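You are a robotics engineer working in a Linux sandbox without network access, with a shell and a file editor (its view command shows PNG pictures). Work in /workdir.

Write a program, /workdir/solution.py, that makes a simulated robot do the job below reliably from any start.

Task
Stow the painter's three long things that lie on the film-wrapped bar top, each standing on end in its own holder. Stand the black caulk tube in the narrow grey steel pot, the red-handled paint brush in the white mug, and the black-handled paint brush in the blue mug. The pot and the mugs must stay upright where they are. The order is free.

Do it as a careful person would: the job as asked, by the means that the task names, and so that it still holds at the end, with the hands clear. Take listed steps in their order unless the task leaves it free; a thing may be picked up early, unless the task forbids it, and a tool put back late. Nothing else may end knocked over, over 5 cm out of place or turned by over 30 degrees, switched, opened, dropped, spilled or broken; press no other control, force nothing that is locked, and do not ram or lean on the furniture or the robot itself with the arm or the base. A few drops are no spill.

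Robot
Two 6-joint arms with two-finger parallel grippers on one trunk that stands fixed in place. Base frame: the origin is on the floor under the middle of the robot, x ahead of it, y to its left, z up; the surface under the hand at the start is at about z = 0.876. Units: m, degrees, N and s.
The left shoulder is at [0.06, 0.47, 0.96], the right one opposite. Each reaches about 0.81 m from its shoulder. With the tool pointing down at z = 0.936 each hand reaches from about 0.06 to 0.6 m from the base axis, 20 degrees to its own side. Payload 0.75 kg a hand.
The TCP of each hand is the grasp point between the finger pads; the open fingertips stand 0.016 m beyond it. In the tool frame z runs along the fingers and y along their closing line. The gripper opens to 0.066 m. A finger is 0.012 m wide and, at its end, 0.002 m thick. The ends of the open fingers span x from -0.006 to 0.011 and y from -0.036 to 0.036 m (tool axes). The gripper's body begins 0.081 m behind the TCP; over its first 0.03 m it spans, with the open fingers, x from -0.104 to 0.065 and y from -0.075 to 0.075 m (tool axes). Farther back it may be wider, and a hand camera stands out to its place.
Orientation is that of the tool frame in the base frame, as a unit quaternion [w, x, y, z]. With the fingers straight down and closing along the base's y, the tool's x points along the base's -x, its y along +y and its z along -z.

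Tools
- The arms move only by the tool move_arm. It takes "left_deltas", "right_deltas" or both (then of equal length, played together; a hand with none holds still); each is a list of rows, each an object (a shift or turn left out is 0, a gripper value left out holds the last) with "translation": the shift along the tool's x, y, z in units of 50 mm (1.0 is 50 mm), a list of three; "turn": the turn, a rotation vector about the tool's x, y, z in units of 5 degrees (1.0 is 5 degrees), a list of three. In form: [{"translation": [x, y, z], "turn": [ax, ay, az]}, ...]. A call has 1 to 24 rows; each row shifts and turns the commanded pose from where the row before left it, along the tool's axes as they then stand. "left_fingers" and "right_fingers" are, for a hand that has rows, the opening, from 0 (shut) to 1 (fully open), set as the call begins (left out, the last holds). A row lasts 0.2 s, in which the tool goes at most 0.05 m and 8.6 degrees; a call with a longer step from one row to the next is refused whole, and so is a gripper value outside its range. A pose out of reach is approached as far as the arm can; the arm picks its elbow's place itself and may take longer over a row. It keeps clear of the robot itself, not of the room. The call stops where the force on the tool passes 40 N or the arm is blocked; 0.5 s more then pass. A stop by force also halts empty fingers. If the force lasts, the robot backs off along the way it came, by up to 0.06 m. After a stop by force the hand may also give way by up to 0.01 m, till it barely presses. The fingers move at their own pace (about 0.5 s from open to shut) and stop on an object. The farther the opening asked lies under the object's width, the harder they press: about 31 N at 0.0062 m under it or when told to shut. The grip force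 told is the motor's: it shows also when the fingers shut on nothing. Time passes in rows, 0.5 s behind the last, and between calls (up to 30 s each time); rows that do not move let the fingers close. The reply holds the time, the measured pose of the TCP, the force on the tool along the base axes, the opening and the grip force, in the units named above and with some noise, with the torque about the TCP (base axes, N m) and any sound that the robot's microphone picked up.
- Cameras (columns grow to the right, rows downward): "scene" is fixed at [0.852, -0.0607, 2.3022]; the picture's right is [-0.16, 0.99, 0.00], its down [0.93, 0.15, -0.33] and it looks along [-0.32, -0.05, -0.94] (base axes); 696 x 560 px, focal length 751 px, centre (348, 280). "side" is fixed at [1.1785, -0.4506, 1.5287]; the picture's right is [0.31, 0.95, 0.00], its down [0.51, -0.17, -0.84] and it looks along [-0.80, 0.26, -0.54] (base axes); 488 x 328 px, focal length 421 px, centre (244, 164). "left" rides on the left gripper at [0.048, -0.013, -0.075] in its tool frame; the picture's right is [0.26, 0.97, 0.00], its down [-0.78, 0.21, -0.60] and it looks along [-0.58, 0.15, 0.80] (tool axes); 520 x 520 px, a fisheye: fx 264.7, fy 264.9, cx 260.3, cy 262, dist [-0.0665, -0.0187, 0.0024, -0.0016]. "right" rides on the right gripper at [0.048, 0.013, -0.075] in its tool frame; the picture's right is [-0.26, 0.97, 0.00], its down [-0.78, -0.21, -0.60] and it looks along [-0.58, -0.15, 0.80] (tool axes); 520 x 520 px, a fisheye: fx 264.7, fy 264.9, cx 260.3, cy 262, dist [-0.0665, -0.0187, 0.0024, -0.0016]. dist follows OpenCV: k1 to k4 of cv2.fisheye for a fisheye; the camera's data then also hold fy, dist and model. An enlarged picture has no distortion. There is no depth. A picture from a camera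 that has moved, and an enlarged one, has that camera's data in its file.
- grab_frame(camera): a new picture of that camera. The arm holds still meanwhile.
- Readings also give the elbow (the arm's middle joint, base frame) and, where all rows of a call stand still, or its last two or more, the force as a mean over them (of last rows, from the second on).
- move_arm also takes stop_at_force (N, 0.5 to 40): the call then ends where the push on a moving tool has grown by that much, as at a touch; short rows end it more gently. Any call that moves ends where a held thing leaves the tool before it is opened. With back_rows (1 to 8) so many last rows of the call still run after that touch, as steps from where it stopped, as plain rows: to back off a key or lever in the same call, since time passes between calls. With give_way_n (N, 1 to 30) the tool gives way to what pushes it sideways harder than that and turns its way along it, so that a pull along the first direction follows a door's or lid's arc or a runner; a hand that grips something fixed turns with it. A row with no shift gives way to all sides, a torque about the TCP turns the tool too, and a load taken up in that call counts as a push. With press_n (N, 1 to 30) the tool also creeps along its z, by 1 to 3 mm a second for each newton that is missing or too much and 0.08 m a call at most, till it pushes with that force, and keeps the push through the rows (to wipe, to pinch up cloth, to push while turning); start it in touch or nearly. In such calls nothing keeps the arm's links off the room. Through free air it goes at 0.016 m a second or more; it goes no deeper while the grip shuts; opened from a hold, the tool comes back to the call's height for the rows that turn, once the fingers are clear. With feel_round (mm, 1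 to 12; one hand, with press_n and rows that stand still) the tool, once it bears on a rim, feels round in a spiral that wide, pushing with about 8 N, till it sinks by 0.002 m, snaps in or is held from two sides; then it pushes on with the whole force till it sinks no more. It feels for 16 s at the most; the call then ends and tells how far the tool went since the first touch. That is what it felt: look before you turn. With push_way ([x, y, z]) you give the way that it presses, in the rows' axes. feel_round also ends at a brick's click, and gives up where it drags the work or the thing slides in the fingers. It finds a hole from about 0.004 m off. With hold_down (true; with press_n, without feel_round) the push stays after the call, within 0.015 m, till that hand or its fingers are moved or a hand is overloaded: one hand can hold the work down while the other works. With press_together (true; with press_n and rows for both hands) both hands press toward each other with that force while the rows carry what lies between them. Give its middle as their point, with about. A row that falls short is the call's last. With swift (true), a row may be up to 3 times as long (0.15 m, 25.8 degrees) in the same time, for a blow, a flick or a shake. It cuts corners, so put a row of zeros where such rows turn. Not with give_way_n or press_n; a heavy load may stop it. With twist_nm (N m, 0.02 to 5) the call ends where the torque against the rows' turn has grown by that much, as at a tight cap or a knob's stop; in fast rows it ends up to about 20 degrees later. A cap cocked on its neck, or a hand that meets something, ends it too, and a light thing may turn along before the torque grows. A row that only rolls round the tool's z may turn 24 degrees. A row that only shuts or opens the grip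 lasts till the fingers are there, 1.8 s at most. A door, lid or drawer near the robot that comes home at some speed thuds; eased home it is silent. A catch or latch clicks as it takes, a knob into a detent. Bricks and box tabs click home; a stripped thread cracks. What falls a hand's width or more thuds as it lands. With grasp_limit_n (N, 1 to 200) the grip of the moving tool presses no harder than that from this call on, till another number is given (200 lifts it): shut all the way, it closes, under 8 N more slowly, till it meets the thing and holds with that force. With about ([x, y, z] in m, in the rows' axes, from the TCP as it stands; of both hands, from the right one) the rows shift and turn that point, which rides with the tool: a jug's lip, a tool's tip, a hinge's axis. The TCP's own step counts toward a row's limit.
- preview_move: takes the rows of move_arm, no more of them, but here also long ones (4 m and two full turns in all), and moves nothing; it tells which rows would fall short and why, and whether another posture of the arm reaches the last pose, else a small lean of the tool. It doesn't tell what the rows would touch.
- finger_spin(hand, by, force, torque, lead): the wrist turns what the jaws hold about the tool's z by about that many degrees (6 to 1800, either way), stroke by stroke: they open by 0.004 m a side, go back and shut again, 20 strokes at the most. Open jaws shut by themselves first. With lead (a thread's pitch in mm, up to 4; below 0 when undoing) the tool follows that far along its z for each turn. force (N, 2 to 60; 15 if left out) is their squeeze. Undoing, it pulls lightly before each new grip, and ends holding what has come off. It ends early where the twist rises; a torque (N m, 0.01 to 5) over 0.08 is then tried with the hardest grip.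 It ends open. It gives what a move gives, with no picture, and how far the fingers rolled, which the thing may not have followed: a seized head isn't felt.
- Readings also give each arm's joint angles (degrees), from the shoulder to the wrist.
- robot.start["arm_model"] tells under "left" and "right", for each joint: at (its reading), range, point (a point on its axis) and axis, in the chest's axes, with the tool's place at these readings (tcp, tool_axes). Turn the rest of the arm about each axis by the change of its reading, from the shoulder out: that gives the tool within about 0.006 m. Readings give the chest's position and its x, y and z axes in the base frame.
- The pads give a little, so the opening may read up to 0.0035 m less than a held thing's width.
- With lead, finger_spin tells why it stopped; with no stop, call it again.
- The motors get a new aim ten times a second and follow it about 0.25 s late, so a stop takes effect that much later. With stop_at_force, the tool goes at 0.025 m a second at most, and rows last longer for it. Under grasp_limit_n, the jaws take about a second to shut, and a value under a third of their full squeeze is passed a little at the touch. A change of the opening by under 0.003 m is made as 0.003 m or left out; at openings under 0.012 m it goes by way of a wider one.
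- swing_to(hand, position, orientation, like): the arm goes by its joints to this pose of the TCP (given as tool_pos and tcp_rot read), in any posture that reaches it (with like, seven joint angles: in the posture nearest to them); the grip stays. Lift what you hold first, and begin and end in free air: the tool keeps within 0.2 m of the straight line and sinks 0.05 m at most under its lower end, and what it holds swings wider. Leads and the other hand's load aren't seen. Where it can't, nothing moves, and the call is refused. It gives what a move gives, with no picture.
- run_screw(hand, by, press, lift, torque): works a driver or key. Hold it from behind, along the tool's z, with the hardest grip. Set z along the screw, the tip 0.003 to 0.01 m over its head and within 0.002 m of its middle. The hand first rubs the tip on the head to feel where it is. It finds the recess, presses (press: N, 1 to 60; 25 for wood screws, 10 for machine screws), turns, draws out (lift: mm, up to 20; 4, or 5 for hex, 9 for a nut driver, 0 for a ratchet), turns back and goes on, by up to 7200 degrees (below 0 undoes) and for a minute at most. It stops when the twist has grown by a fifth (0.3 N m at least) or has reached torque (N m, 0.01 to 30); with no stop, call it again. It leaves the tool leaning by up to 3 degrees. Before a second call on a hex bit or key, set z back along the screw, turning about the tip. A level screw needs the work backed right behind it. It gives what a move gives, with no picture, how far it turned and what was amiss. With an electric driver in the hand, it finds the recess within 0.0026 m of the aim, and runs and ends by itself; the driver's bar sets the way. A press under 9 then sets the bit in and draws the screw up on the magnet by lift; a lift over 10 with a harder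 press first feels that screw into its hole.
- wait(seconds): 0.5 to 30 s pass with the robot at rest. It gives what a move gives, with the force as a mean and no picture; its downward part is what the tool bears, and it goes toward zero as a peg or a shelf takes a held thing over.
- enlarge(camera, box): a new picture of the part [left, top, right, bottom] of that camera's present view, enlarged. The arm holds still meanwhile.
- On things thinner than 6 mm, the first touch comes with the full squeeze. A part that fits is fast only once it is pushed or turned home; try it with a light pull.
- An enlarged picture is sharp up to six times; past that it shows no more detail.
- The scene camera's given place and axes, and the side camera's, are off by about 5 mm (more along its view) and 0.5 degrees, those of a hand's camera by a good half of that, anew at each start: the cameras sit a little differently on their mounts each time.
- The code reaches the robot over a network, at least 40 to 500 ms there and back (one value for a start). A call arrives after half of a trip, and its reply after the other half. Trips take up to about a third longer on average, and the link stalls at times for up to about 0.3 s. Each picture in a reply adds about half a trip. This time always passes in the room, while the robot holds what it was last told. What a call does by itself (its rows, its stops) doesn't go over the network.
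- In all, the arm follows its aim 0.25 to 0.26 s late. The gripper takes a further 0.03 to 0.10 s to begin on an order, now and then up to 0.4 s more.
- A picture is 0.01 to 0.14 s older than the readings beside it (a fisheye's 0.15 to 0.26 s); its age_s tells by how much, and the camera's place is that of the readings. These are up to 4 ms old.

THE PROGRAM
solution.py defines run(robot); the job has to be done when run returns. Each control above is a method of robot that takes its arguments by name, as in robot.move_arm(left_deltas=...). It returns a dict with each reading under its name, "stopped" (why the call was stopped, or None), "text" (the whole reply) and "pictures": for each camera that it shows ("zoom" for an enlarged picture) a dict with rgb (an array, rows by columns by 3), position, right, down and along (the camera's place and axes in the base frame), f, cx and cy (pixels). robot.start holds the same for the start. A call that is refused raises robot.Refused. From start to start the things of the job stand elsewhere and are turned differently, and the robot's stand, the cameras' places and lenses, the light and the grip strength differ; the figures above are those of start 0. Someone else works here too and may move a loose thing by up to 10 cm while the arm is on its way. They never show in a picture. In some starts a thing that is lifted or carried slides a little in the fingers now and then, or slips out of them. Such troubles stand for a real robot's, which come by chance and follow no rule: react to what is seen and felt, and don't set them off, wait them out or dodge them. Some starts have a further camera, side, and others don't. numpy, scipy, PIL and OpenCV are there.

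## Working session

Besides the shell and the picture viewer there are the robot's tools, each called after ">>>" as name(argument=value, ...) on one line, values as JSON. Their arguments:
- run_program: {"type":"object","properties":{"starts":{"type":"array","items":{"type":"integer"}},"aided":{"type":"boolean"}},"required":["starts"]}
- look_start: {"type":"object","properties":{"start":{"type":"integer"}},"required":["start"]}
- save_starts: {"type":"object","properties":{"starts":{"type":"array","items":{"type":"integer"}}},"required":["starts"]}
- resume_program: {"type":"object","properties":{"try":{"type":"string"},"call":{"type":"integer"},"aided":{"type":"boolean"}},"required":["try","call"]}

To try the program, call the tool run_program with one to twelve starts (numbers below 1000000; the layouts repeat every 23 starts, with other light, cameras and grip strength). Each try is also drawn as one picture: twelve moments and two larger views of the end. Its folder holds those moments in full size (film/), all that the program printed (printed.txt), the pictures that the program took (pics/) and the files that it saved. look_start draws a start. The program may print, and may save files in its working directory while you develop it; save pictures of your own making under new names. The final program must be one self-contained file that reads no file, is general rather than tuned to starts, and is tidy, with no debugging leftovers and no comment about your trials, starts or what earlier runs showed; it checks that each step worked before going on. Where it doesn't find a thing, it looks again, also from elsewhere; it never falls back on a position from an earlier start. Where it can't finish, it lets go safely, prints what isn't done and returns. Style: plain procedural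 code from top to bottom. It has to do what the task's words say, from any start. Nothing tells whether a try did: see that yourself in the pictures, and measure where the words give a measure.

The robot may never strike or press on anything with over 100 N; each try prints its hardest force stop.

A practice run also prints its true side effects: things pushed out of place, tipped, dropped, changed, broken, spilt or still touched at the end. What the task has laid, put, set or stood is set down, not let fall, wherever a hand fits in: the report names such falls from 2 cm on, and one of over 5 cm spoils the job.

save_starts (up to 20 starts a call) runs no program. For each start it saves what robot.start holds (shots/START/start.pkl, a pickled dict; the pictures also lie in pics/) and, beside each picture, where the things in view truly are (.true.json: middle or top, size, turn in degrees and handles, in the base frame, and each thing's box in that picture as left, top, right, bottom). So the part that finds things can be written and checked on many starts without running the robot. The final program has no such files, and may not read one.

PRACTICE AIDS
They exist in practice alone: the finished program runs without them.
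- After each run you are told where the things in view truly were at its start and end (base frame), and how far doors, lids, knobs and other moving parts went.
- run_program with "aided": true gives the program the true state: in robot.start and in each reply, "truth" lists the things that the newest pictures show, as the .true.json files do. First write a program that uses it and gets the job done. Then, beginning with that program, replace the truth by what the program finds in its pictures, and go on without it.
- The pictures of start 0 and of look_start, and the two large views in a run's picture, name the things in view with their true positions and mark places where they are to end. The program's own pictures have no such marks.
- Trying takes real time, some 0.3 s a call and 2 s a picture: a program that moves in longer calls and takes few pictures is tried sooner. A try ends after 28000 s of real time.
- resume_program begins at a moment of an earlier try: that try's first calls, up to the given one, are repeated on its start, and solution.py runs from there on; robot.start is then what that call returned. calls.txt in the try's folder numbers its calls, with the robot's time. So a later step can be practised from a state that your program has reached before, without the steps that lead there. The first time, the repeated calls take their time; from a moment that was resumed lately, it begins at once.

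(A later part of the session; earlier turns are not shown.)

>>> run_program(starts=[1,4,10], aided=true)

```text
start 1: the program ran to its end; ended at 651 s after 419 calls; force stops 43, the hardest at 52 N; side effects: caulk photo is still touched; picture: runs/012_start1/film.png
truly, at the start (base frame, m): latex caulk tube middle [0.49, -0.241, 0.903], turned 90.0 degrees; stick pot top [0.63, -0.401, 0.88], turned -83.0 degrees; sash brush middle [0.442, 0.15, 0.895], turned 180.0 degrees; mug top [0.49, 0.307, 0.883], turned 0.0 degrees; paint brush middle [0.439, 0.07, 0.895], turned -180.0 degrees; mug top [0.6, 0.06, 0.892], turned 0.0 degrees; mug middle [0.508, 0.307, 0.923], turned 0.0 degrees; mug middle [0.617, 0.06, 0.933], turned 0.0 degrees
truly, at the end (base frame, m): latex caulk tube middle [0.494, -0.313, 0.904], turned -153.0 degrees; stick pot top [0.63, -0.401, 0.88], turned -83.0 degrees; sash brush middle [0.442, 0.15, 0.895], turned 180.0 degrees; mug top [0.49, 0.307, 0.883], turned 0.0 degrees; paint brush middle [0.439, 0.07, 0.895], turned -180.0 degrees; mug top [0.6, 0.06, 0.892], turned 0.0 degrees; stirrer pot middle [0.63, -0.401, 0.926], turned -83.0 degrees; mug middle [0.617, 0.06, 0.933], turned 0.0 degrees; mug middle [0.508, 0.307, 0.923], turned 0.0 degrees
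he force on the tool passed its limit at 50 N (the readings are from after the stop); the commanded pose is now the measured one 
Setback: the right arm was stopped: stopped in row 3 (right hand): the force on the tool passed its limit at 50 N (the readings are from after the stop); the commanded pose is now the measured one.
PLAN tube cost 0.47 right tilt 15
PLAN tube cost 0.35 right tilt 15
PLAN tube cost 0.42 right tilt 15
PLAN tube cost 0.78 right tilt 15
PLAN tube cost 0.68 right tilt 15
PLAN tube cost 0.41 right tilt 15
PLAN tube cost 0.46 right tilt 15
PLAN tube cost 0.72 right tilt 15
PLAN tube cost 0.40 right tilt 15
PLAN tube cost 0.81 right tilt 15
PLAN tube cost 0.64 right tilt 15
PLAN tube cost 0.69 right tilt 15
PLAN tube cost 1.20 right tilt 15
PLAN tube cost 0.89 right tilt 15
PLAN tube cost 0.70 right tilt 15
PLAN tube cost 0.79 right tilt 15
PLAN tube cost 2.61 right tilt 15
  #411 t638 right rows 3 {} pos [490.2,-308.2,893.2] F [4.,-0.,2.] w 0.0430 stopped in row 2 (right hand): the force on the tool passed its limit at 46 N (the readings are from after the stop); the commanded pose is now the measured one 
Setback: the right arm was stopped: stopped in row 2 (right hand): the force on the tool passed its limit at 46 N (the readings are from after the stop); the commanded pose is now the measured one.
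PLAN tube cost 0.47 right tilt 15
PLAN tube cost 0.35 right tilt 15
PLAN tube cost 0.42 right tilt 15
PLAN tube cost 0.78 right tilt 15
PLAN tube cost 0.68 right tilt 15
PLAN tube cost 0.41 right tilt 15
PLAN tube cost 0.46 right tilt 15
PLAN tube cost 0.72 right tilt 15
PLAN tube cost 0.40 right tilt 15
PLAN tube cost 0.81 right tilt 15
PLAN tube cost 0.64 right tilt 15
PLAN tube cost 0.69 right tilt 15
PLAN tube cost 1.20 right tilt 15
PLAN tube cost 0.89 right tilt 15
PLAN tube cost 0.70 right tilt 15
PLAN tube cost 0.79 right tilt 15
PLAN tube cost 2.61 right tilt 15
  #419 t651 right rows 3 {} pos [491.9,-307.2,893.1] F [4.,-0.,2.] w 0.0430 stopped in row 3 (right hand): the force on the tool passed its limit at 41 N (the readings are from after the stop); the commanded pose is now the measured one 
Setback: the right arm was stopped: stopped in row 3 (right hand): the force on the tool passed its limit at 41 N (the readings are from after the stop); the commanded pose is now the measured one.
NOT done: the caulk tube in the steel pot.
NOT done: the black-handled brush in the blue mug.
NOT done: the red-handled brush in the white mug.

start 4: the program ran to its end; ended at 501 s after 313 calls; force stops 10, the hardest at 44 N; side effects: none; picture: runs/012_start4/film.png
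truly, at the start (base frame, m): latex caulk tube middle [0.49, -0.141, 0.903], turned 90.0 degrees; stick pot top [0.543, -0.235, 0.88], turned 0.0 degrees; sash brush middle [0.441, 0.25, 0.895], turned -180.0 degrees; mug top [0.49, 0.408, 0.883], turned 0.0 degrees; paint brush middle [0.439, 0.17, 0.895], turned -180.0 degrees; mug top [0.6, 0.16, 0.892], turned 0.0 degrees; mug middle [0.508, 0.408, 0.923], turned 0.0 degrees; mug middle [0.617, 0.16, 0.933], turned 0.0 degrees
truly, at the end (base frame, m): latex caulk tube middle [0.543, -0.234, 1.02], turned -105.0 degrees; sash brush middle [0.441, 0.25, 0.895], turned -180.0 degrees; mug top [0.49, 0.408, 0.883], turned 0.0 degrees; paint brush middle [0.439, 0.17, 0.895], turned -180.0 degrees; mug top [0.6, 0.16, 0.892], turned 0.0 degrees; mug middle [0.508, 0.408, 0.923], turned 0.0 degrees
.006,-0.018]
  #283 picture left
    near black 0.53 [403.,157.,891.] ax[-1.,0.004,-0.029]
  #285 picture left
    near black 0.41 [401.,158.,891.] ax[-0.999,0.009,-0.046]
    offset [-2.8,-22.1,0.]
  #291 t461 left rows 3 {} pos [399.3,157.5,909.3] F [2.,-2.,6.] w 0.0648 stopped in row 3 (left hand): the force on the tool passed its limit at 40 N (the readings are from after the stop); the commanded pose is now the measured one 
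Setback: the left arm was stopped: stopped in row 3 (left hand): the force on the tool passed its limit at 40 N (the readings are from after the stop); the commanded pose is now the measured one.
  #292 t462 left rows 4 {'left_fingers': 1} pos [399.2,157.7,909.4] F [2.,-2.,5.] w 0.0653  
  #295 picture scene
    bar tube 0.21 [720.,77.,903.] ax[-0.014,-1.,-0.004]
    near blue 0.82 [597.,140.,988.] ax[-0.021,-0.012,1.]
    near white 0.77 [489.,378.,991.] ax[0.001,-0.009,1.]
    near red 0.88 [404.,234.,895.] ax[-0.998,-0.021,0.052]
    near black 0.63 [401.,158.,889.] ax[-0.999,-0.005,0.041]
PLAN red cost 0.56 left tilt 15
  #297 picture scene
    near blue 0.82 [597.,140.,988.] ax[-0.021,-0.012,1.]
    near red 0.73 [404.,234.,895.] ax[-0.998,-0.019,0.055]
    near black 0.64 [401.,158.,889.] ax[-0.999,-0.003,0.04]
  #298 picture left
    near red 0.75 [412.,238.,890.] ax[-0.996,-0.004,-0.085]
  #301 picture left
    near red 0.55 [407.,239.,890.] ax[-0.996,0.003,-0.086]
  #303 picture left
    near red 0.42 [405.,239.,892.] ax[-0.998,0.008,-0.065]
    offset [-1.8,-17.2,0.]
  #309 t492 left rows 3 {} pos [403.4,238.1,908.7] F [1.,-0.,5.] w 0.0653 stopped in row 3 (left hand): the force on the tool passed its limit at 40 N (the readings are from after the stop); the commanded pose is now the measured one 
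Setback: the left arm was stopped: stopped in row 3 (left hand): the force on the tool passed its limit at 40 N (the readings are from after the stop); the commanded pose is now the measured one.
  #310 t493 left rows 4 {'left_fingers': 1} pos [403.4,238.1,908.7] F [-2.,2.,4.] w 0.0654  
  #313 picture scene
    bar tube 0.20 [721.,87.,903.] ax[-0.041,-0.997,0.062]
    near blue 0.82 [598.,145.,988.] ax[-0.02,-0.013,1.]
    near white 0.77 [490.,383.,992.] ax[0.001,-0.009,1.]
    near red 0.88 [405.,239.,895.] ax[-0.998,-0.022,0.053]
    near black 0.63 [402.,163.,889.] ax[-1.,0.003,0.029]
Done: the caulk tube in the steel pot.
NOT done: the black-handled brush in the blue mug.
NOT done: the red-handled brush in the white mug.

start 10: the program ran to its end; ended at 374 s after 271 calls; force stops 6, the hardest at 53 N; side effects: none; picture: runs/012_start10/film.png
truly, at the start (base frame, m): latex caulk tube middle [0.49, -0.141, 0.903], turned 90.0 degrees; stick pot top [0.648, -0.337, 0.88], turned -10.0 degrees; sash brush middle [0.442, 0.25, 0.895], turned 180.0 degrees; mug top [0.49, 0.407, 0.883], turned 0.0 degrees; paint brush middle [0.41, 0.099, 0.895], turned -77.0 degrees; mug top [0.6, 0.16, 0.892], turned 0.0 degrees; mug middle [0.508, 0.407, 0.923], turned 0.0 degrees; mug middle [0.617, 0.16, 0.933], turned 0.0 degrees
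truly, at the end (base frame, m): latex caulk tube middle [0.651, -0.338, 1.02], turned -48.0 degrees; stick pot top [0.649, -0.337, 0.88], turned -10.0 degrees; sash brush middle [0.514, 0.428, 0.983], turned 41.0 degrees; mug top [0.49, 0.407, 0.883], turned 0.0 degrees; paint brush middle [0.627, 0.169, 0.992], turned 17.0 degrees; mug top [0.6, 0.16, 0.892], turned 0.0 degrees
.7,895.9] F [-5.,-1.,0.] w 0.0576 stopped in row 1 (left hand): the force on the tool passed its limit at 53 N (the readings are from after the stop); the commanded pose is now the measured one 
Setback: the fingers missed the red-handled brush.
  #222 t304 left rows 4 {'left_fingers': 1} pos [387.1,314.6,895.9] F [1.,-4.,4.] w 0.0654  
  #225 picture scene
    bar tube 0.40 [765.,-517.,903.] ax[0.036,-0.964,0.263]
    bar black 0.39 [722.,336.,892.] ax[-0.799,0.602,-0.002]
    near white 0.82 [495.,405.,978.] ax[0.006,-0.007,1.]
    near red 0.93 [393.,322.,887.] ax[-0.929,0.367,-0.041]
PLAN red cost 0.37 left tilt 15
  #227 picture scene
  #228 picture left
    near red 0.80 [395.,323.,887.] ax[-0.92,0.391,-0.011]
  #230 picture left
    near red 0.81 [394.,321.,888.] ax[-0.919,0.393,-0.011]
  #232 picture left
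    near red 0.80 [394.,320.,888.] ax[-0.919,0.394,-0.011]
    offset [7.1,7.2,0.]
    CREEP short 2.9
  #238 t329 left rows 4 {'left_fingers': 0} pos [397.3,330.,897.1] F [-5.,12.,24.] w 0.0376  
  #241 picture left
    held red 0.76 tcp in thing [10.5,-1.2,153.4] tilt 11.7 side 1.9 foot [525.4,255.2,956.6] ax [-0.907,0.417,-0.064]
  #242 picture scene
    near white 0.87 [495.,403.,979.] ax[0.007,-0.006,1.]
  #246 picture left
    held red 0.39 tcp in thing [9.1,-1.6,151.4] tilt 11.1 side 2.9 foot [494.9,407.8,1027.7] ax [0.155,0.102,0.983]
  #247 picture scene
    near white 0.91 [490.,418.,975.] ax[0.016,0.047,0.999]
    SIGHT 0.71 holder [489.,418.,977.] ax[0.03,0.028,0.999] foot in holder [4.5,-11.5,145.6] ax [0.125,0.075,0.989]
    CREEP short -1.7
  #252 picture left
    SIGHT 0.54 holder [490.,418.,977.] ax[0.031,0.028,0.999] foot in holder [3.9,6.3,113.4] ax [0.128,0.111,0.986]
    unmoved True n 10 median 0.41 mm
    CREEP short 0.2
  #258 picture left
    SIGHT 0.48 holder [491.,416.,977.] ax[0.031,0.028,0.999] foot in holder [3.3,5.8,65.2] ax [0.135,0.111,0.985]
    unmoved True n 10 median 0.15 mm
    CREEP short -0.5
  #267 t365 left rows 4 {'left_fingers': 1} pos [511.2,434.1,1031.4] F [1.,1.,1.] w 0.0660  
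  #269 picture left
    STAND red True holder 0.68 thing 0.60 foot [-15.,-14.6,3.6] ax [0.4,0.32,0.86]
  #271 picture scene
    bar tube 0.40 [767.,-519.,903.] ax[0.019,-0.963,0.269]
    bar black 0.39 [723.,334.,892.] ax[-0.799,0.602,-0.002]
    bar red 0.47 [525.,498.,892.] ax[0.443,0.897,-0.004]
Done: the caulk tube in the steel pot.
Done: the black-handled brush in the blue mug.
Done: the red-handled brush in the white mug.
```

```bash
cd /workdir/work; cat > pr.sh <<'E'
#!/bin/bash
# pr.sh RUN START : compact log
grep -v -E "^    near (blue|white|pot|red|black|tube) .*@|picture scene|^PLAN.*XX" ../runs/$(printf %03d $1)_start$2/printed.txt | sed -E 's/ \(the readings are from after the stop\).*//; s/stopped in row ([0-9]+) \((left|right) hand\): the force on the tool passed its limit at/STOP r\1/' | cut -c1-170
E
chmod +x pr.sh; ./pr.sh 12 1 | grep -v PLAN | head -150
```

```text
    bar blue 0.78 [606.,68.,975.] ax[-0.023,-0.003,1.]
    bar white 0.76 [496.,309.,975.] ax[-0.008,-0.006,1.]
    bar pot 0.72 [637.,-397.,977.] ax[0.01,-0.001,1.]
    bar tube 0.60 [501.,-226.,903.] ax[-0.013,-0.999,-0.042]
    bar red 0.86 [410.,153.,892.] ax[-0.999,-0.015,0.034]
    bar black 0.65 [408.,76.,891.] ax[-0.999,0.002,0.032]
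    broom 0.74 [642.,239.,972.] ax[0.645,-0.133,-0.752]
    near blue 0.78 [606.,67.,976.] ax[-0.023,-0.003,1.]
    near white 0.76 [495.,308.,976.] ax[-0.008,-0.005,1.]
    near pot 0.73 [638.,-397.,975.] ax[0.01,-0.001,1.]
    near red 0.86 [411.,153.,892.] ax[-0.999,-0.015,0.033]
    near black 0.66 [408.,76.,891.] ax[-0.999,-0.004,0.042]
  #7 picture right
    near tube 0.68 [493.,-233.,901.] ax[0.005,-0.999,-0.043]
  #10 picture right
    near tube 0.67 [492.,-233.,903.] ax[0.003,-1.,-0.029]
  #12 picture right
    near tube 0.63 [492.,-233.,903.] ax[0.005,-0.999,-0.032]
    offset [-8.1,-6.9,0.]
    CREEP short -1.6
  #18 t29 right rows 4 {'right_fingers': 0} pos [491.9,-231.7,898.4] F [-6.,-2.,5.] w 0.0434  
  #21 picture right
    held tube 0.31 tcp in thing [-6.4,2.1,129.8] tilt 12.3 side -0.1 foot [481.4,-113.8,969.1] ax [0.006,-0.999,-0.043]
    near blue 0.78 [597.,60.,977.] ax[-0.024,-0.004,1.]
    near white 0.77 [487.,300.,977.] ax[-0.008,-0.005,1.]
    near pot 0.72 [630.,-404.,974.] ax[0.01,-0.002,1.]
    near red 0.86 [402.,147.,892.] ax[-0.999,-0.014,0.032]
    near black 0.65 [400.,69.,891.] ax[-1.,0.004,0.029]
  #27 picture right
    held tube 0.11 tcp in thing [1.4,2.7,163.7] tilt 36.2 side -0.5 foot [612.3,-475.6,1004.9] ax [-0.224,0.338,0.914]
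Setback: the caulk tube moved in the fingers.
    near blue 0.79 [597.,59.,978.] ax[-0.024,-0.004,1.]
    near white 0.77 [487.,300.,978.] ax[-0.007,-0.005,1.]
    near red 0.86 [402.,147.,892.] ax[-0.999,-0.014,0.034]
    near black 0.65 [400.,69.,890.] ax[-1.,0.004,0.028]
  #33 picture right
    held tube 0.22 tcp in thing [-2.8,1.1,199.2] tilt 37.9 side -0.1 foot [582.2,-436.6,995.3] ax [-0.023,0.014,1.]
Setback: the caulk tube moved in the fingers.
    near blue 0.79 [597.,59.,979.] ax[-0.024,-0.004,1.]
    near white 0.77 [487.,299.,979.] ax[-0.007,-0.005,1.]
    near red 0.86 [402.,147.,892.] ax[-0.999,-0.015,0.033]
    near black 0.65 [400.,70.,890.] ax[-1.,0.005,0.025]
  #39 picture right
    held tube 0.31 tcp in thing [-6.200e+00,-2.000e-01,2.391e+02] tilt 39.2 side 0.8 foot [590.3,-441.7,992.5] ax [-0.028,-0.007,1.]
Setback: the caulk tube moved in the fingers.
    near blue 0.79 [597.,59.,980.] ax[-0.024,-0.004,1.]
    near white 0.77 [486.,299.,980.] ax[-0.006,-0.005,1.]
    near red 0.86 [402.,147.,892.] ax[-0.999,-0.014,0.032]
    near black 0.65 [400.,70.,889.] ax[-0.999,-0.003,0.039]
  #44 picture right
    held tube 0.31 tcp in thing [-6.,-1.1,279.2] tilt 39.3 side 0.7 foot [604.7,-455.,996.5] ax [-0.009,0.003,1.]
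Setback: the caulk tube moved in the fingers.
    near blue 0.79 [596.,59.,981.] ax[-0.024,-0.005,1.]
    near white 0.77 [486.,298.,981.] ax[-0.006,-0.005,1.]
    near red 0.86 [402.,147.,892.] ax[-0.999,-0.014,0.032]
    near black 0.65 [400.,70.,889.] ax[-0.999,-0.003,0.04]
Setback: the right hand does not reach the steel pot.
    near blue 0.79 [596.,58.,981.] ax[-0.023,-0.005,1.]
    near white 0.77 [486.,298.,982.] ax[-0.006,-0.005,1.]
    near red 0.86 [402.,147.,892.] ax[-0.999,-0.015,0.033]
    near black 0.65 [400.,70.,889.] ax[-1.,0.006,0.022]
Setback: the right hand does not reach the steel pot.
  #55 t77 right rows 3 {} pos [491.6,-309.4,892.7] F [4.,0.,2.] w 0.0428 STOP r3 45 N
Setback: the right arm was stopped: STOP r3 45 N
  #63 t90 right rows 3 {} pos [492.7,-309.2,893.2] F [4.,0.,3.] w 0.0428 STOP r2 42 N
Setback: the right arm was stopped: STOP r2 42 N
  #71 t103 right rows 3 {} pos [490.9,-310.1,893.3] F [4.,-0.,1.] w 0.0428 STOP r2 45 N
Setback: the right arm was stopped: STOP r2 45 N
  #80 t117 right rows 3 {} pos [492.1,-309.7,893.1] F [4.,0.,3.] w 0.0428 STOP r2 41 N
Setback: the right arm was stopped: STOP r2 41 N
  #89 t131 right rows 3 {} pos [493.1,-308.,893.2] F [3.,0.,2.] w 0.0430 STOP r2 46 N
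Setback: the right arm was stopped: STOP r2 46 N
  #99 t146 right rows 3 {} pos [492.2,-309.4,893.5] F [2.,-0.,2.] w 0.0430 STOP r3 47 N
Setback: the right arm was stopped: STOP r3 47 N
  #108 t160 right rows 3 {} pos [493.4,-309.,893.1] F [3.,0.,2.] w 0.0430 STOP r3 40 N
Setback: the right arm was stopped: STOP r3 40 N
  #115 t173 right rows 3 {} pos [492.9,-307.4,893.] F [3.,1.,2.] w 0.0430 STOP r3 43 N
Setback: the right arm was stopped: STOP r3 43 N
  #126 t189 right rows 3 {} pos [492.9,-309.7,893.2] F [4.,0.,3.] w 0.0430 STOP r3 41 N
Setback: the right arm was stopped: STOP r3 41 N
  #134 t202 right rows 3 {} pos [492.7,-310.8,893.1] F [4.,1.,2.] w 0.0430 STOP r3 52 N
Setback: the right arm was stopped: STOP r3 52 N
  #142 t216 right rows 3 {} pos [493.7,-307.5,893.5] F [2.,1.,1.] w 0.0430 STOP r3 47 N
Setback: the right arm was stopped: STOP r3 47 N
  #150 t228 right rows 3 {} pos [491.9,-309.2,892.8] F [2.,1.,1.] w 0.0430 STOP r3 46 N
Setback: the right arm was stopped: STOP r3 46 N
  #157 t241 right rows 3 {} pos [491.9,-308.4,893.2] F [3.,-0.,3.] w 0.0430 STOP r3 40 N
Setback: the right arm was stopped: STOP r3 40 N
  #165 t254 right rows 3 {} pos [491.6,-307.4,893.1] F [2.,0.,2.] w 0.0430 STOP r3 45 N
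Setback: the right arm was stopped: STOP r3 45 N
  #175 t269 right rows 3 {} pos [493.,-309.,893.2] F [2.,0.,2.] w 0.0430 STOP r3 50 N
Setback: the right arm was stopped: STOP r3 50 N
  #183 t282 right rows 3 {} pos [492.1,-308.,893.2] F [2.,0.,1.] w 0.0430 STOP r3 45 N
Setback: the right arm was stopped: STOP r3 45 N
  #192 t296 right rows 3 {} pos [493.3,-308.5,893.] F [3.,0.,2.] w 0.0430 STOP r2 42 N
Setback: the right arm was stopped: STOP r2 42 N
  #202 t310 right rows 3 {} pos [491.8,-307.6,892.9] F [2.,1.,2.] w 0.0430 STOP r3 46 N
Setback: the right arm was stopped: STOP r3 46 N
  #212 t325 right rows 3 {} pos [493.3,-308.5,893.3] F [3.,-0.,2.] w 0.0430 STOP r3 48 N
Setback: the right arm was stopped: STOP r3 48 N
  #221 t338 right rows 3 {} pos [491.7,-309.2,893.3] F [3.,-0.,2.] w 0.0430 STOP r3 40 N
Setback: the right arm was stopped: STOP r3 40 N
  #229 t352 right rows 3 {} pos [492.5,-307.4,893.] F [3.,0.,2.] w 0.0430 STOP r3 52 N
Setback: the right arm was stopped: STOP r3 52 N
  #237 t365 right rows 3 {} pos [494.,-310.3,893.] F [2.,0.,1.] w 0.0430 STOP r3 46 N
Setback: the right arm was stopped: STOP r3 46 N
  #245 t378 right rows 3 {} pos [492.6,-307.5,892.9] F [4.,-0.,2.] w 0.0430 STOP r2 46 N
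Setback: the right arm was stopped: STOP r2 46 N
  #255 t394 right rows 3 {} pos [491.9,-307.6,893.4] F [1.,1.,1.] w 0.0430 STOP r3 50 N
Setback: the right arm was stopped: STOP r3 50 N
  #263 t407 right rows 3 {} pos [494.9,-309.3,893.1] F [2.,-0.,3.] w 0.0430 STOP r3 49 N
Setback: the right arm was stopped: STOP r3 49 N
  #271 t420 right rows 3 {} pos [492.,-307.6,893.] F [4.,-0.,3.] w 0.0430 STOP r2 46 N
Setback: the right arm was stopped: STOP r2 46 N
  #278 t432 right rows 3 {} pos [493.9,-309.5,893.1] F [3.,1.,1.] w 0.0430 STOP r3 40 N
Setback: the right arm was stopped: STOP r3 40 N
  #286 t445 right rows 3 {} pos [492.1,-310.6,893.1] F [2.,-0.,4.] w 0.0430 STOP r3 40 N
Setback: the right arm was stopped: STOP r3 40 N
  #294 t458 right rows 3 {} pos [493.2,-308.4,893.] F [2.,-1.,3.] w 0.0430 STOP r1 40 N
Setback: the right arm was stopped: STOP r1 40 N
  #302 t471 right rows 3 {} pos [493.6,-308.5,893.1] F [1.,0.,2.] w 0.0430 STOP r2 52 N
Setback: the right arm was stopped: STOP r2 52 N
  #312 t486 right rows 3 {} pos [494.5,-309.5,893.2] F [4.,-0.,2.] w 0.0430 STOP r3 47 N
Setback: the right arm was stopped: STOP r3 47 N
  #321 t499 right rows 3 {} pos [492.8,-309.8,893.2] F [2.,-0.,2.] w 0.0430 STOP r2 50 N
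Setback: the right arm was stopped: STOP r2 50 N
  #328 t512 right rows 3 {} pos [490.6,-308.2,892.9] F [4.,0.,2.] w 0.0430 STOP r3 41 N
Setback: the right arm was stopped: STOP r3 41 N
  #338 t527 right rows 3 {} pos [491.5,-308.,893.3] F [2.,2.,3.] w 0.0430 STOP r3 42 N
Setback: the right arm was stopped: STOP r3 42 N
  #348 t542 right rows 3 {} pos [491.1,-307.7,892.7] F [2.,0.,2.] w 0.0430 STOP r3 46 N
Setback: the right arm was stopped: STOP r3 46 N
  #356 t555 right rows 3 {} pos [491.6,-309.8,893.1] F [3.,0.,1.] w 0.0430 STOP r3 42 N
Setback: the right arm was stopped: STOP r3 42 N
  #364 t568 right rows 3 {} pos [495.,-308.,893.1] F [3.,0.,2.] w 0.0430 STOP r3 47 N
Setback: the right arm was stopped: STOP r3 47 N
  #375 t583 right rows 3 {} pos [492.2,-306.9,892.9] F [3.,0.,1.] w 0.0430 STOP r2 49 N
Setback: the right arm was stopped: STOP r2 49 N
  #384 t596 right rows 3 {} pos [492.9,-309.2,893.] F [2.,-0.,2.] w 0.0430 STOP r2 45 N
Setback: the right arm was stopped: STOP r2 45 N
  #392 t609 right rows 3 {} pos [493.1,-308.9,892.8] F [3.,-0.,2.] w 0.0430 STOP r2 45 N
Setback: the right arm was stopped: STOP r2 45 N
  #400 t622 right rows 3 {} pos [493.5,-307.8,893.3] F [4.,0.,2.] w 0.0430 STOP r3 50 N
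Setback: the right arm was stopped: STOP r3 50 N
  #411 t638 right rows 3 {} pos [490.2,-308.2,893.2] F [4.,-0.,2.] w 0.0430 STOP r2 46 N
Setback: the right arm was stopped: STOP r2 46 N
  #419 t651 right rows 3 {} pos [491.9,-307.2,893.1] F [4.,-0.,2.] w 0.0430 STOP r3 41 N
Setback: the right arm was stopped: STOP r3 41 N
NOT done: the caulk tube in the steel pot.
NOT done: the black-handled brush in the blue mug.
```

```bash
cd /workdir/work; ./pr.sh 12 10 | grep -v -E "near (blue|white|pot)|bar " | head -120; ./pr.sh 12 4 | grep -E "Setback|CREEP|SIGHT|held|STAND|unmoved"
```

```text
    broom 0.80 [633.,325.,969.] ax[0.66,-0.167,-0.732]
PLAN tube cost 0.80 right tilt 15
    near red 0.90 [400.,243.,890.] ax[-0.999,0.007,0.043]
    near black 0.73 [414.,55.,892.] ax[0.246,-0.969,0.029]
  #7 picture right
    near tube 0.63 [494.,-142.,900.] ax[0.033,-0.999,0.004]
  #13 picture right
    near tube 0.62 [494.,-137.,898.] ax[0.036,-0.999,-0.005]
  #16 picture right
    near tube 0.53 [492.,-137.,900.] ax[0.039,-0.999,0.003]
    offset [5.6,0.7,0.]
    CREEP short -1.7
  #22 t33 right rows 4 {'right_fingers': 0} pos [492.,-136.9,895.8] F [2.,2.,7.] w 0.0432  
  #25 picture right
    held tube 0.35 tcp in thing [4.1,1.,128.] tilt 25.0 side -0.7 foot [486.7,-26.4,928.3] ax [0.052,-0.983,0.176]
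    near red 0.90 [405.,244.,889.] ax[-0.999,0.011,0.036]
    near black 0.74 [420.,56.,891.] ax[0.244,-0.969,0.027]
  #31 picture right
    held tube 0.53 tcp in thing [-5.,1.1,132.3] tilt 16.5 side -0.7 foot [574.,-347.5,1036.7] ax [0.086,-0.113,0.99]
Setback: the caulk tube moved in the fingers.
    near red 0.91 [405.,245.,888.] ax[-0.998,-0.001,0.067]
    near black 0.73 [420.,56.,891.] ax[0.243,-0.97,0.029]
  #36 t52 right rows 2 {} pos [593.7,-368.3,1147.] F [-2.,-1.,-2.] w 0.0431 STOP r2 41 N
Setback: the right arm was stopped: STOP r2 41 N
    near red 0.91 [405.,245.,887.] ax[-1.,0.015,0.024]
    near black 0.73 [420.,56.,891.] ax[0.245,-0.969,0.031]
  #45 picture right
    held tube 0.48 tcp in thing [-5.1,1.1,132.2] tilt 16.8 side -0.9 foot [593.7,-364.4,1019.9] ax [0.006,0.002,1.]
    near red 0.91 [405.,245.,887.] ax[-0.998,0.,0.064]
    near black 0.73 [420.,56.,891.] ax[0.243,-0.969,0.029]
    SIGHT 0.74 holder [656.,-345.,980.] ax[0.002,0.04,0.999] foot in holder [-62.4,-21.,139.3] ax [0.004,-0.038,0.999]
    CREEP short 49.3
    CREEP short -34.2
Setback: the caulk tube did not go into the steel pot.
    near red 0.91 [404.,245.,886.] ax[-0.999,0.004,0.054]
    near black 0.73 [420.,56.,891.] ax[0.243,-0.97,0.025]
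  #56 picture right
    held tube 0.48 tcp in thing [-5.,0.9,132.] tilt 16.7 side -1.0 foot [589.4,-364.,1024.8] ax [0.001,-0.003,1.]
    near red 0.91 [405.,246.,885.] ax[-0.999,0.012,0.033]
    near black 0.73 [420.,56.,891.] ax[0.243,-0.97,0.03]
    SIGHT 0.84 holder [655.,-345.,982.] ax[0.012,0.046,0.999] foot in holder [-65.9,-20.6,141.4] ax [-0.011,-0.049,0.999]
  #62 t80 right rows 3 {} pos [661.6,-340.5,1162.8] F [14.,9.,-3.] w 0.0431  ['right hand out of reach, approached as far as the arm can: row 2 (row 2: the arm is stretch
  #66 t84 right rows 2 {} pos [661.1,-340.2,1131.2] F [9.,4.,1.] w 0.0431 STOP r2 40 N
    CREEP short -12.5
  #67 picture right
    SIGHT 0.60 holder [652.,-340.,982.] ax[0.012,0.046,0.999] foot in holder [2.9,-2.1,117.6] ax [0.012,-0.004,1.]
    unmoved True n 24 median 0.23 mm
    CREEP short -7.2
  #70 picture right
    SIGHT 0.48 holder [651.,-340.,982.] ax[0.012,0.046,0.999] foot in holder [1.5,0.4,104.8] ax [0.025,0.001,1.]
    unmoved True n 23 median 0.39 mm
    CREEP short 1.3
  #73 picture right
    SIGHT 0.58 holder [652.,-339.,982.] ax[0.012,0.046,0.999] foot in holder [-0.8,0.2,86.3] ax [0.018,0.014,1.]
    unmoved True n 24 median 0.07 mm
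    CREEP short 5.1
  #82 picture right
    SIGHT 0.46 holder [655.,-338.,981.] ax[0.011,0.047,0.999] foot in holder [-2.1,-1.6,55.1] ax [-0.011,0.,1.]
    unmoved True n 24 median 0.37 mm
    CREEP short 11.1
  #93 t109 right rows 4 {'right_fingers': 1} pos [659.,-338.6,1022.5] F [3.,2.,1.] w 0.0660  ["right hand out of reach, approached as far as the arm can: row 1 (row 1: th
  #96 picture right
    STAND tube True holder 0.21 thing 0.83 foot [3.4,4.5,11.2] ax [-0.01,-0.01,1.]
    near red 0.91 [404.,246.,884.] ax[-0.999,0.01,0.033]
    near black 0.73 [420.,56.,891.] ax[0.243,-0.97,0.024]
PLAN black cost 1.36 left tilt 5
    near red 0.78 [404.,245.,884.] ax[-0.998,-0.002,0.058]
  #102 picture left
    near black 0.63 [420.,68.,890.] ax[0.195,-0.981,0.006]
  #104 picture left
    near black 0.63 [418.,67.,891.] ax[0.2,-0.979,0.035]
  #106 picture left
    near black 0.62 [418.,66.,891.] ax[0.2,-0.98,0.024]
    offset [4.1,11.,0.]
    CREEP short 6.1
  #112 t142 left rows 4 {'left_fingers': 0} pos [417.6,63.2,904.5] F [-3.,4.,18.] w 0.0371  
  #115 picture left
    held black 0.64 tcp in thing [14.1,-0.9,151.5] tilt 3.0 side 0.8 foot [400.1,199.8,933.8] ax [0.188,-0.981,0.055]
    near red 0.80 [403.,256.,883.] ax[-1.,0.015,-0.001]
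  #121 picture left
    held black 0.33 tcp in thing [12.4,-0.7,149.8] tilt 3.8 side 1.4 foot [605.9,166.6,1038.4] ax [0.158,-0.005,0.987]
    SIGHT 0.76 holder [601.,171.,984.] ax[-0.006,0.036,0.999] foot in holder [4.8,-6.6,148.9] ax [0.165,-0.04,0.986]
    CREEP short -2.4
  #126 picture left
    SIGHT 0.82 holder [601.,170.,984.] ax[-0.006,0.036,0.999] foot in holder [5.7,2.2,112.7] ax [0.178,0.01,0.984]
    unmoved True n 11 median 0.05 mm
    CREEP short -1.9
  #133 picture left
    SIGHT 0.75 holder [601.,166.,984.] ax[-0.007,0.036,0.999] foot in holder [4.3,4.6,63.3] ax [0.177,0.011,0.984]
    unmoved True n 11 median 0.06 mm
    CREEP short 2.2
  #142 t184 left rows 4 {'left_fingers': 1} pos [620.3,173.6,1041.] F [-5.,2.,0.] w 0.0660  
  #145 picture left
    STAND black True holder 0.60 thing 0.53 foot [-21.5,0.4,5.1] ax [0.52,0.06,0.85]
    near red 0.91 [403.,257.,883.] ax[-0.999,0.01,0.032]
PLAN red cost 0.40 left tilt 15
  #152 picture left
    near red 0.72 [409.,255.,886.] ax[-0.998,0.061,-0.023]
  #155 picture left
    near red 0.55 [459.,254.,873.] ax[-0.983,0.175,0.049]
  #158 picture left
    near red 0.51 [453.,267.,874.] ax[-0.961,0.271,0.05]
    offset [4.1,11.,0.]
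  #171 t225 left rows 3 {} pos [450.7,265.9,904.4] F [-6.,3.,-1.] w 0.0660 STOP r2 45 N
Setback: the left arm was stopped: STOP r2 45 N
  #172 t226 left rows 4 {'left_fingers': 1} pos [450.5,265.8,904.5] F [-6.,3.,-2.] w 0.0660  
    near red 0.11 [411.,269.,883.] ax[-0.994,-0.107,0.005]
PLAN red cost 0.32 left tilt 15
  #178 picture left
    near red 0.86 [387.,312.,885.] ax[-0.925,0.36,-0.124]
  #180 picture left
    near red 0.79 [385.,310.,885.] ax[-0.929,0.362,-0.08]
  #182 picture left
    near red 0.78 [386.,309.,884.] ax[-0.922,0.365,-0.131]
    offset [6.6,9.9,0.]
  #188 t253 left rows 3 {} pos [384.9,308.5,896.5] F [-3.,1.,3.] w 0.0659 STOP r2 44 N
Setback: the left arm was stopped: STOP r2 44 N
  #189 t254 left rows 4 {'left_fingers': 1} pos [384.9,308.5,896.6] F [-2.,1.,2.] w 0.0659  
    near red 0.89 [386.,309.,889.] ax[-0.936,0.328,-0.128]
PLAN red cost 0.34 left tilt 15
    CREEP short -2.0
    held tube 0.31 tcp in thing [-5.4,0.3,130.8] tilt 13.6 side 0.4 foot [479.4,4.9,965.8] ax [0.004,-1.,-0.025]
  #26 t48 right rows 20 {} pos [475.6,-164.8,1071.5] F [2.,3.,2.] w 0.0000 stopped in row 11 (right hand): the held thing left the tool; the commanded pose is now the mea
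Setback: the caulk tube slipped out of the fingers.
    CREEP short -0.7
    held tube 0.33 tcp in thing [-3.500e+00,1.000e-01,1.321e+02] tilt 6.7 side 0.1 foot [476.6,-133.4,954.7] ax [-0.232,-0.972,0.032]
    held tube 0.45 tcp in thing [-3.300e+00,1.000e-01,1.318e+02] tilt 7.4 side -0.1 foot [488.6,-265.2,1022.8] ax [-0.007,0.009,1.]
    SIGHT 0.73 holder [554.,-246.,981.] ax[-0.012,0.015,1.] foot in holder [-64.7,-19.4,142.2] ax [0.005,-0.006,1.]
    CREEP short 2.4
    SIGHT 0.61 holder [551.,-243.,981.] ax[-0.012,0.015,1.] foot in holder [3.5,-4.6,132.4] ax [-0.001,0.003,1.]
    unmoved True n 19 median 0.56 mm
    CREEP short -2.6
    SIGHT 0.58 holder [551.,-243.,981.] ax[-0.012,0.015,1.] foot in holder [-0.7,0.3,109.4] ax [0.006,0.004,1.]
    unmoved False n 16 median 1.27 mm
    CREEP short -1.0
Setback: the caulk tube did not go into the steel pot.
    held tube 0.46 tcp in thing [-3.1,-0.2,131.7] tilt 7.3 side -0.1 foot [485.3,-255.2,1022.2] ax [-0.004,-0.004,1.]
    SIGHT 0.69 holder [551.,-246.,980.] ax[-0.017,0.009,1.] foot in holder [-65.,-9.7,142.8] ax [0.012,-0.013,1.]
    CREEP short -3.9
    SIGHT 0.64 holder [549.,-242.,980.] ax[-0.017,0.009,1.] foot in holder [3.9,-3.7,126.2] ax [0.002,0.005,1.]
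    unmoved True n 24 median 0.14 mm
    CREEP short 0.4
    SIGHT 0.59 holder [549.,-242.,980.] ax[-0.017,0.009,1.] foot in holder [-1.000e+00,-1.000e-01,1.124e+02] ax [-0.,-0.,1.]
    unmoved True n 20 median 0.31 mm
    CREEP short -2.7
    SIGHT 0.47 holder [548.,-241.,980.] ax[-0.017,0.009,1.] foot in holder [0.9,-1.7,82.3] ax [-0.004,-0.,1.]
    unmoved True n 21 median 0.19 mm
    CREEP short 2.2
    SIGHT 0.34 holder [547.,-241.,980.] ax[-0.017,0.009,1.] foot in holder [-0.9,-0.1,52.2] ax [0.005,-0.002,1.]
    unmoved True n 22 median 0.21 mm
    CREEP short 9.5
    STAND tube True holder 0.23 thing 0.59 foot [1.8,2.2,9.5] ax [0.,0.01,1.]
Setback: the left arm was stopped: STOP r3 41 N
Setback: the left arm was stopped: STOP r3 40 N
Setback: the left arm was stopped: STOP r3 44 N
Setback: the left arm was stopped: STOP r3 40 N
Setback: the left arm was stopped: STOP r3 40 N
Setback: the left arm was stopped: STOP r2 43 N
Setback: the left arm was stopped: STOP r3 44 N
Setback: the left arm was stopped: STOP r3 40 N
Setback: the left arm was stopped: STOP r3 40 N
Setback: the left arm was stopped: STOP r3 40 N
```

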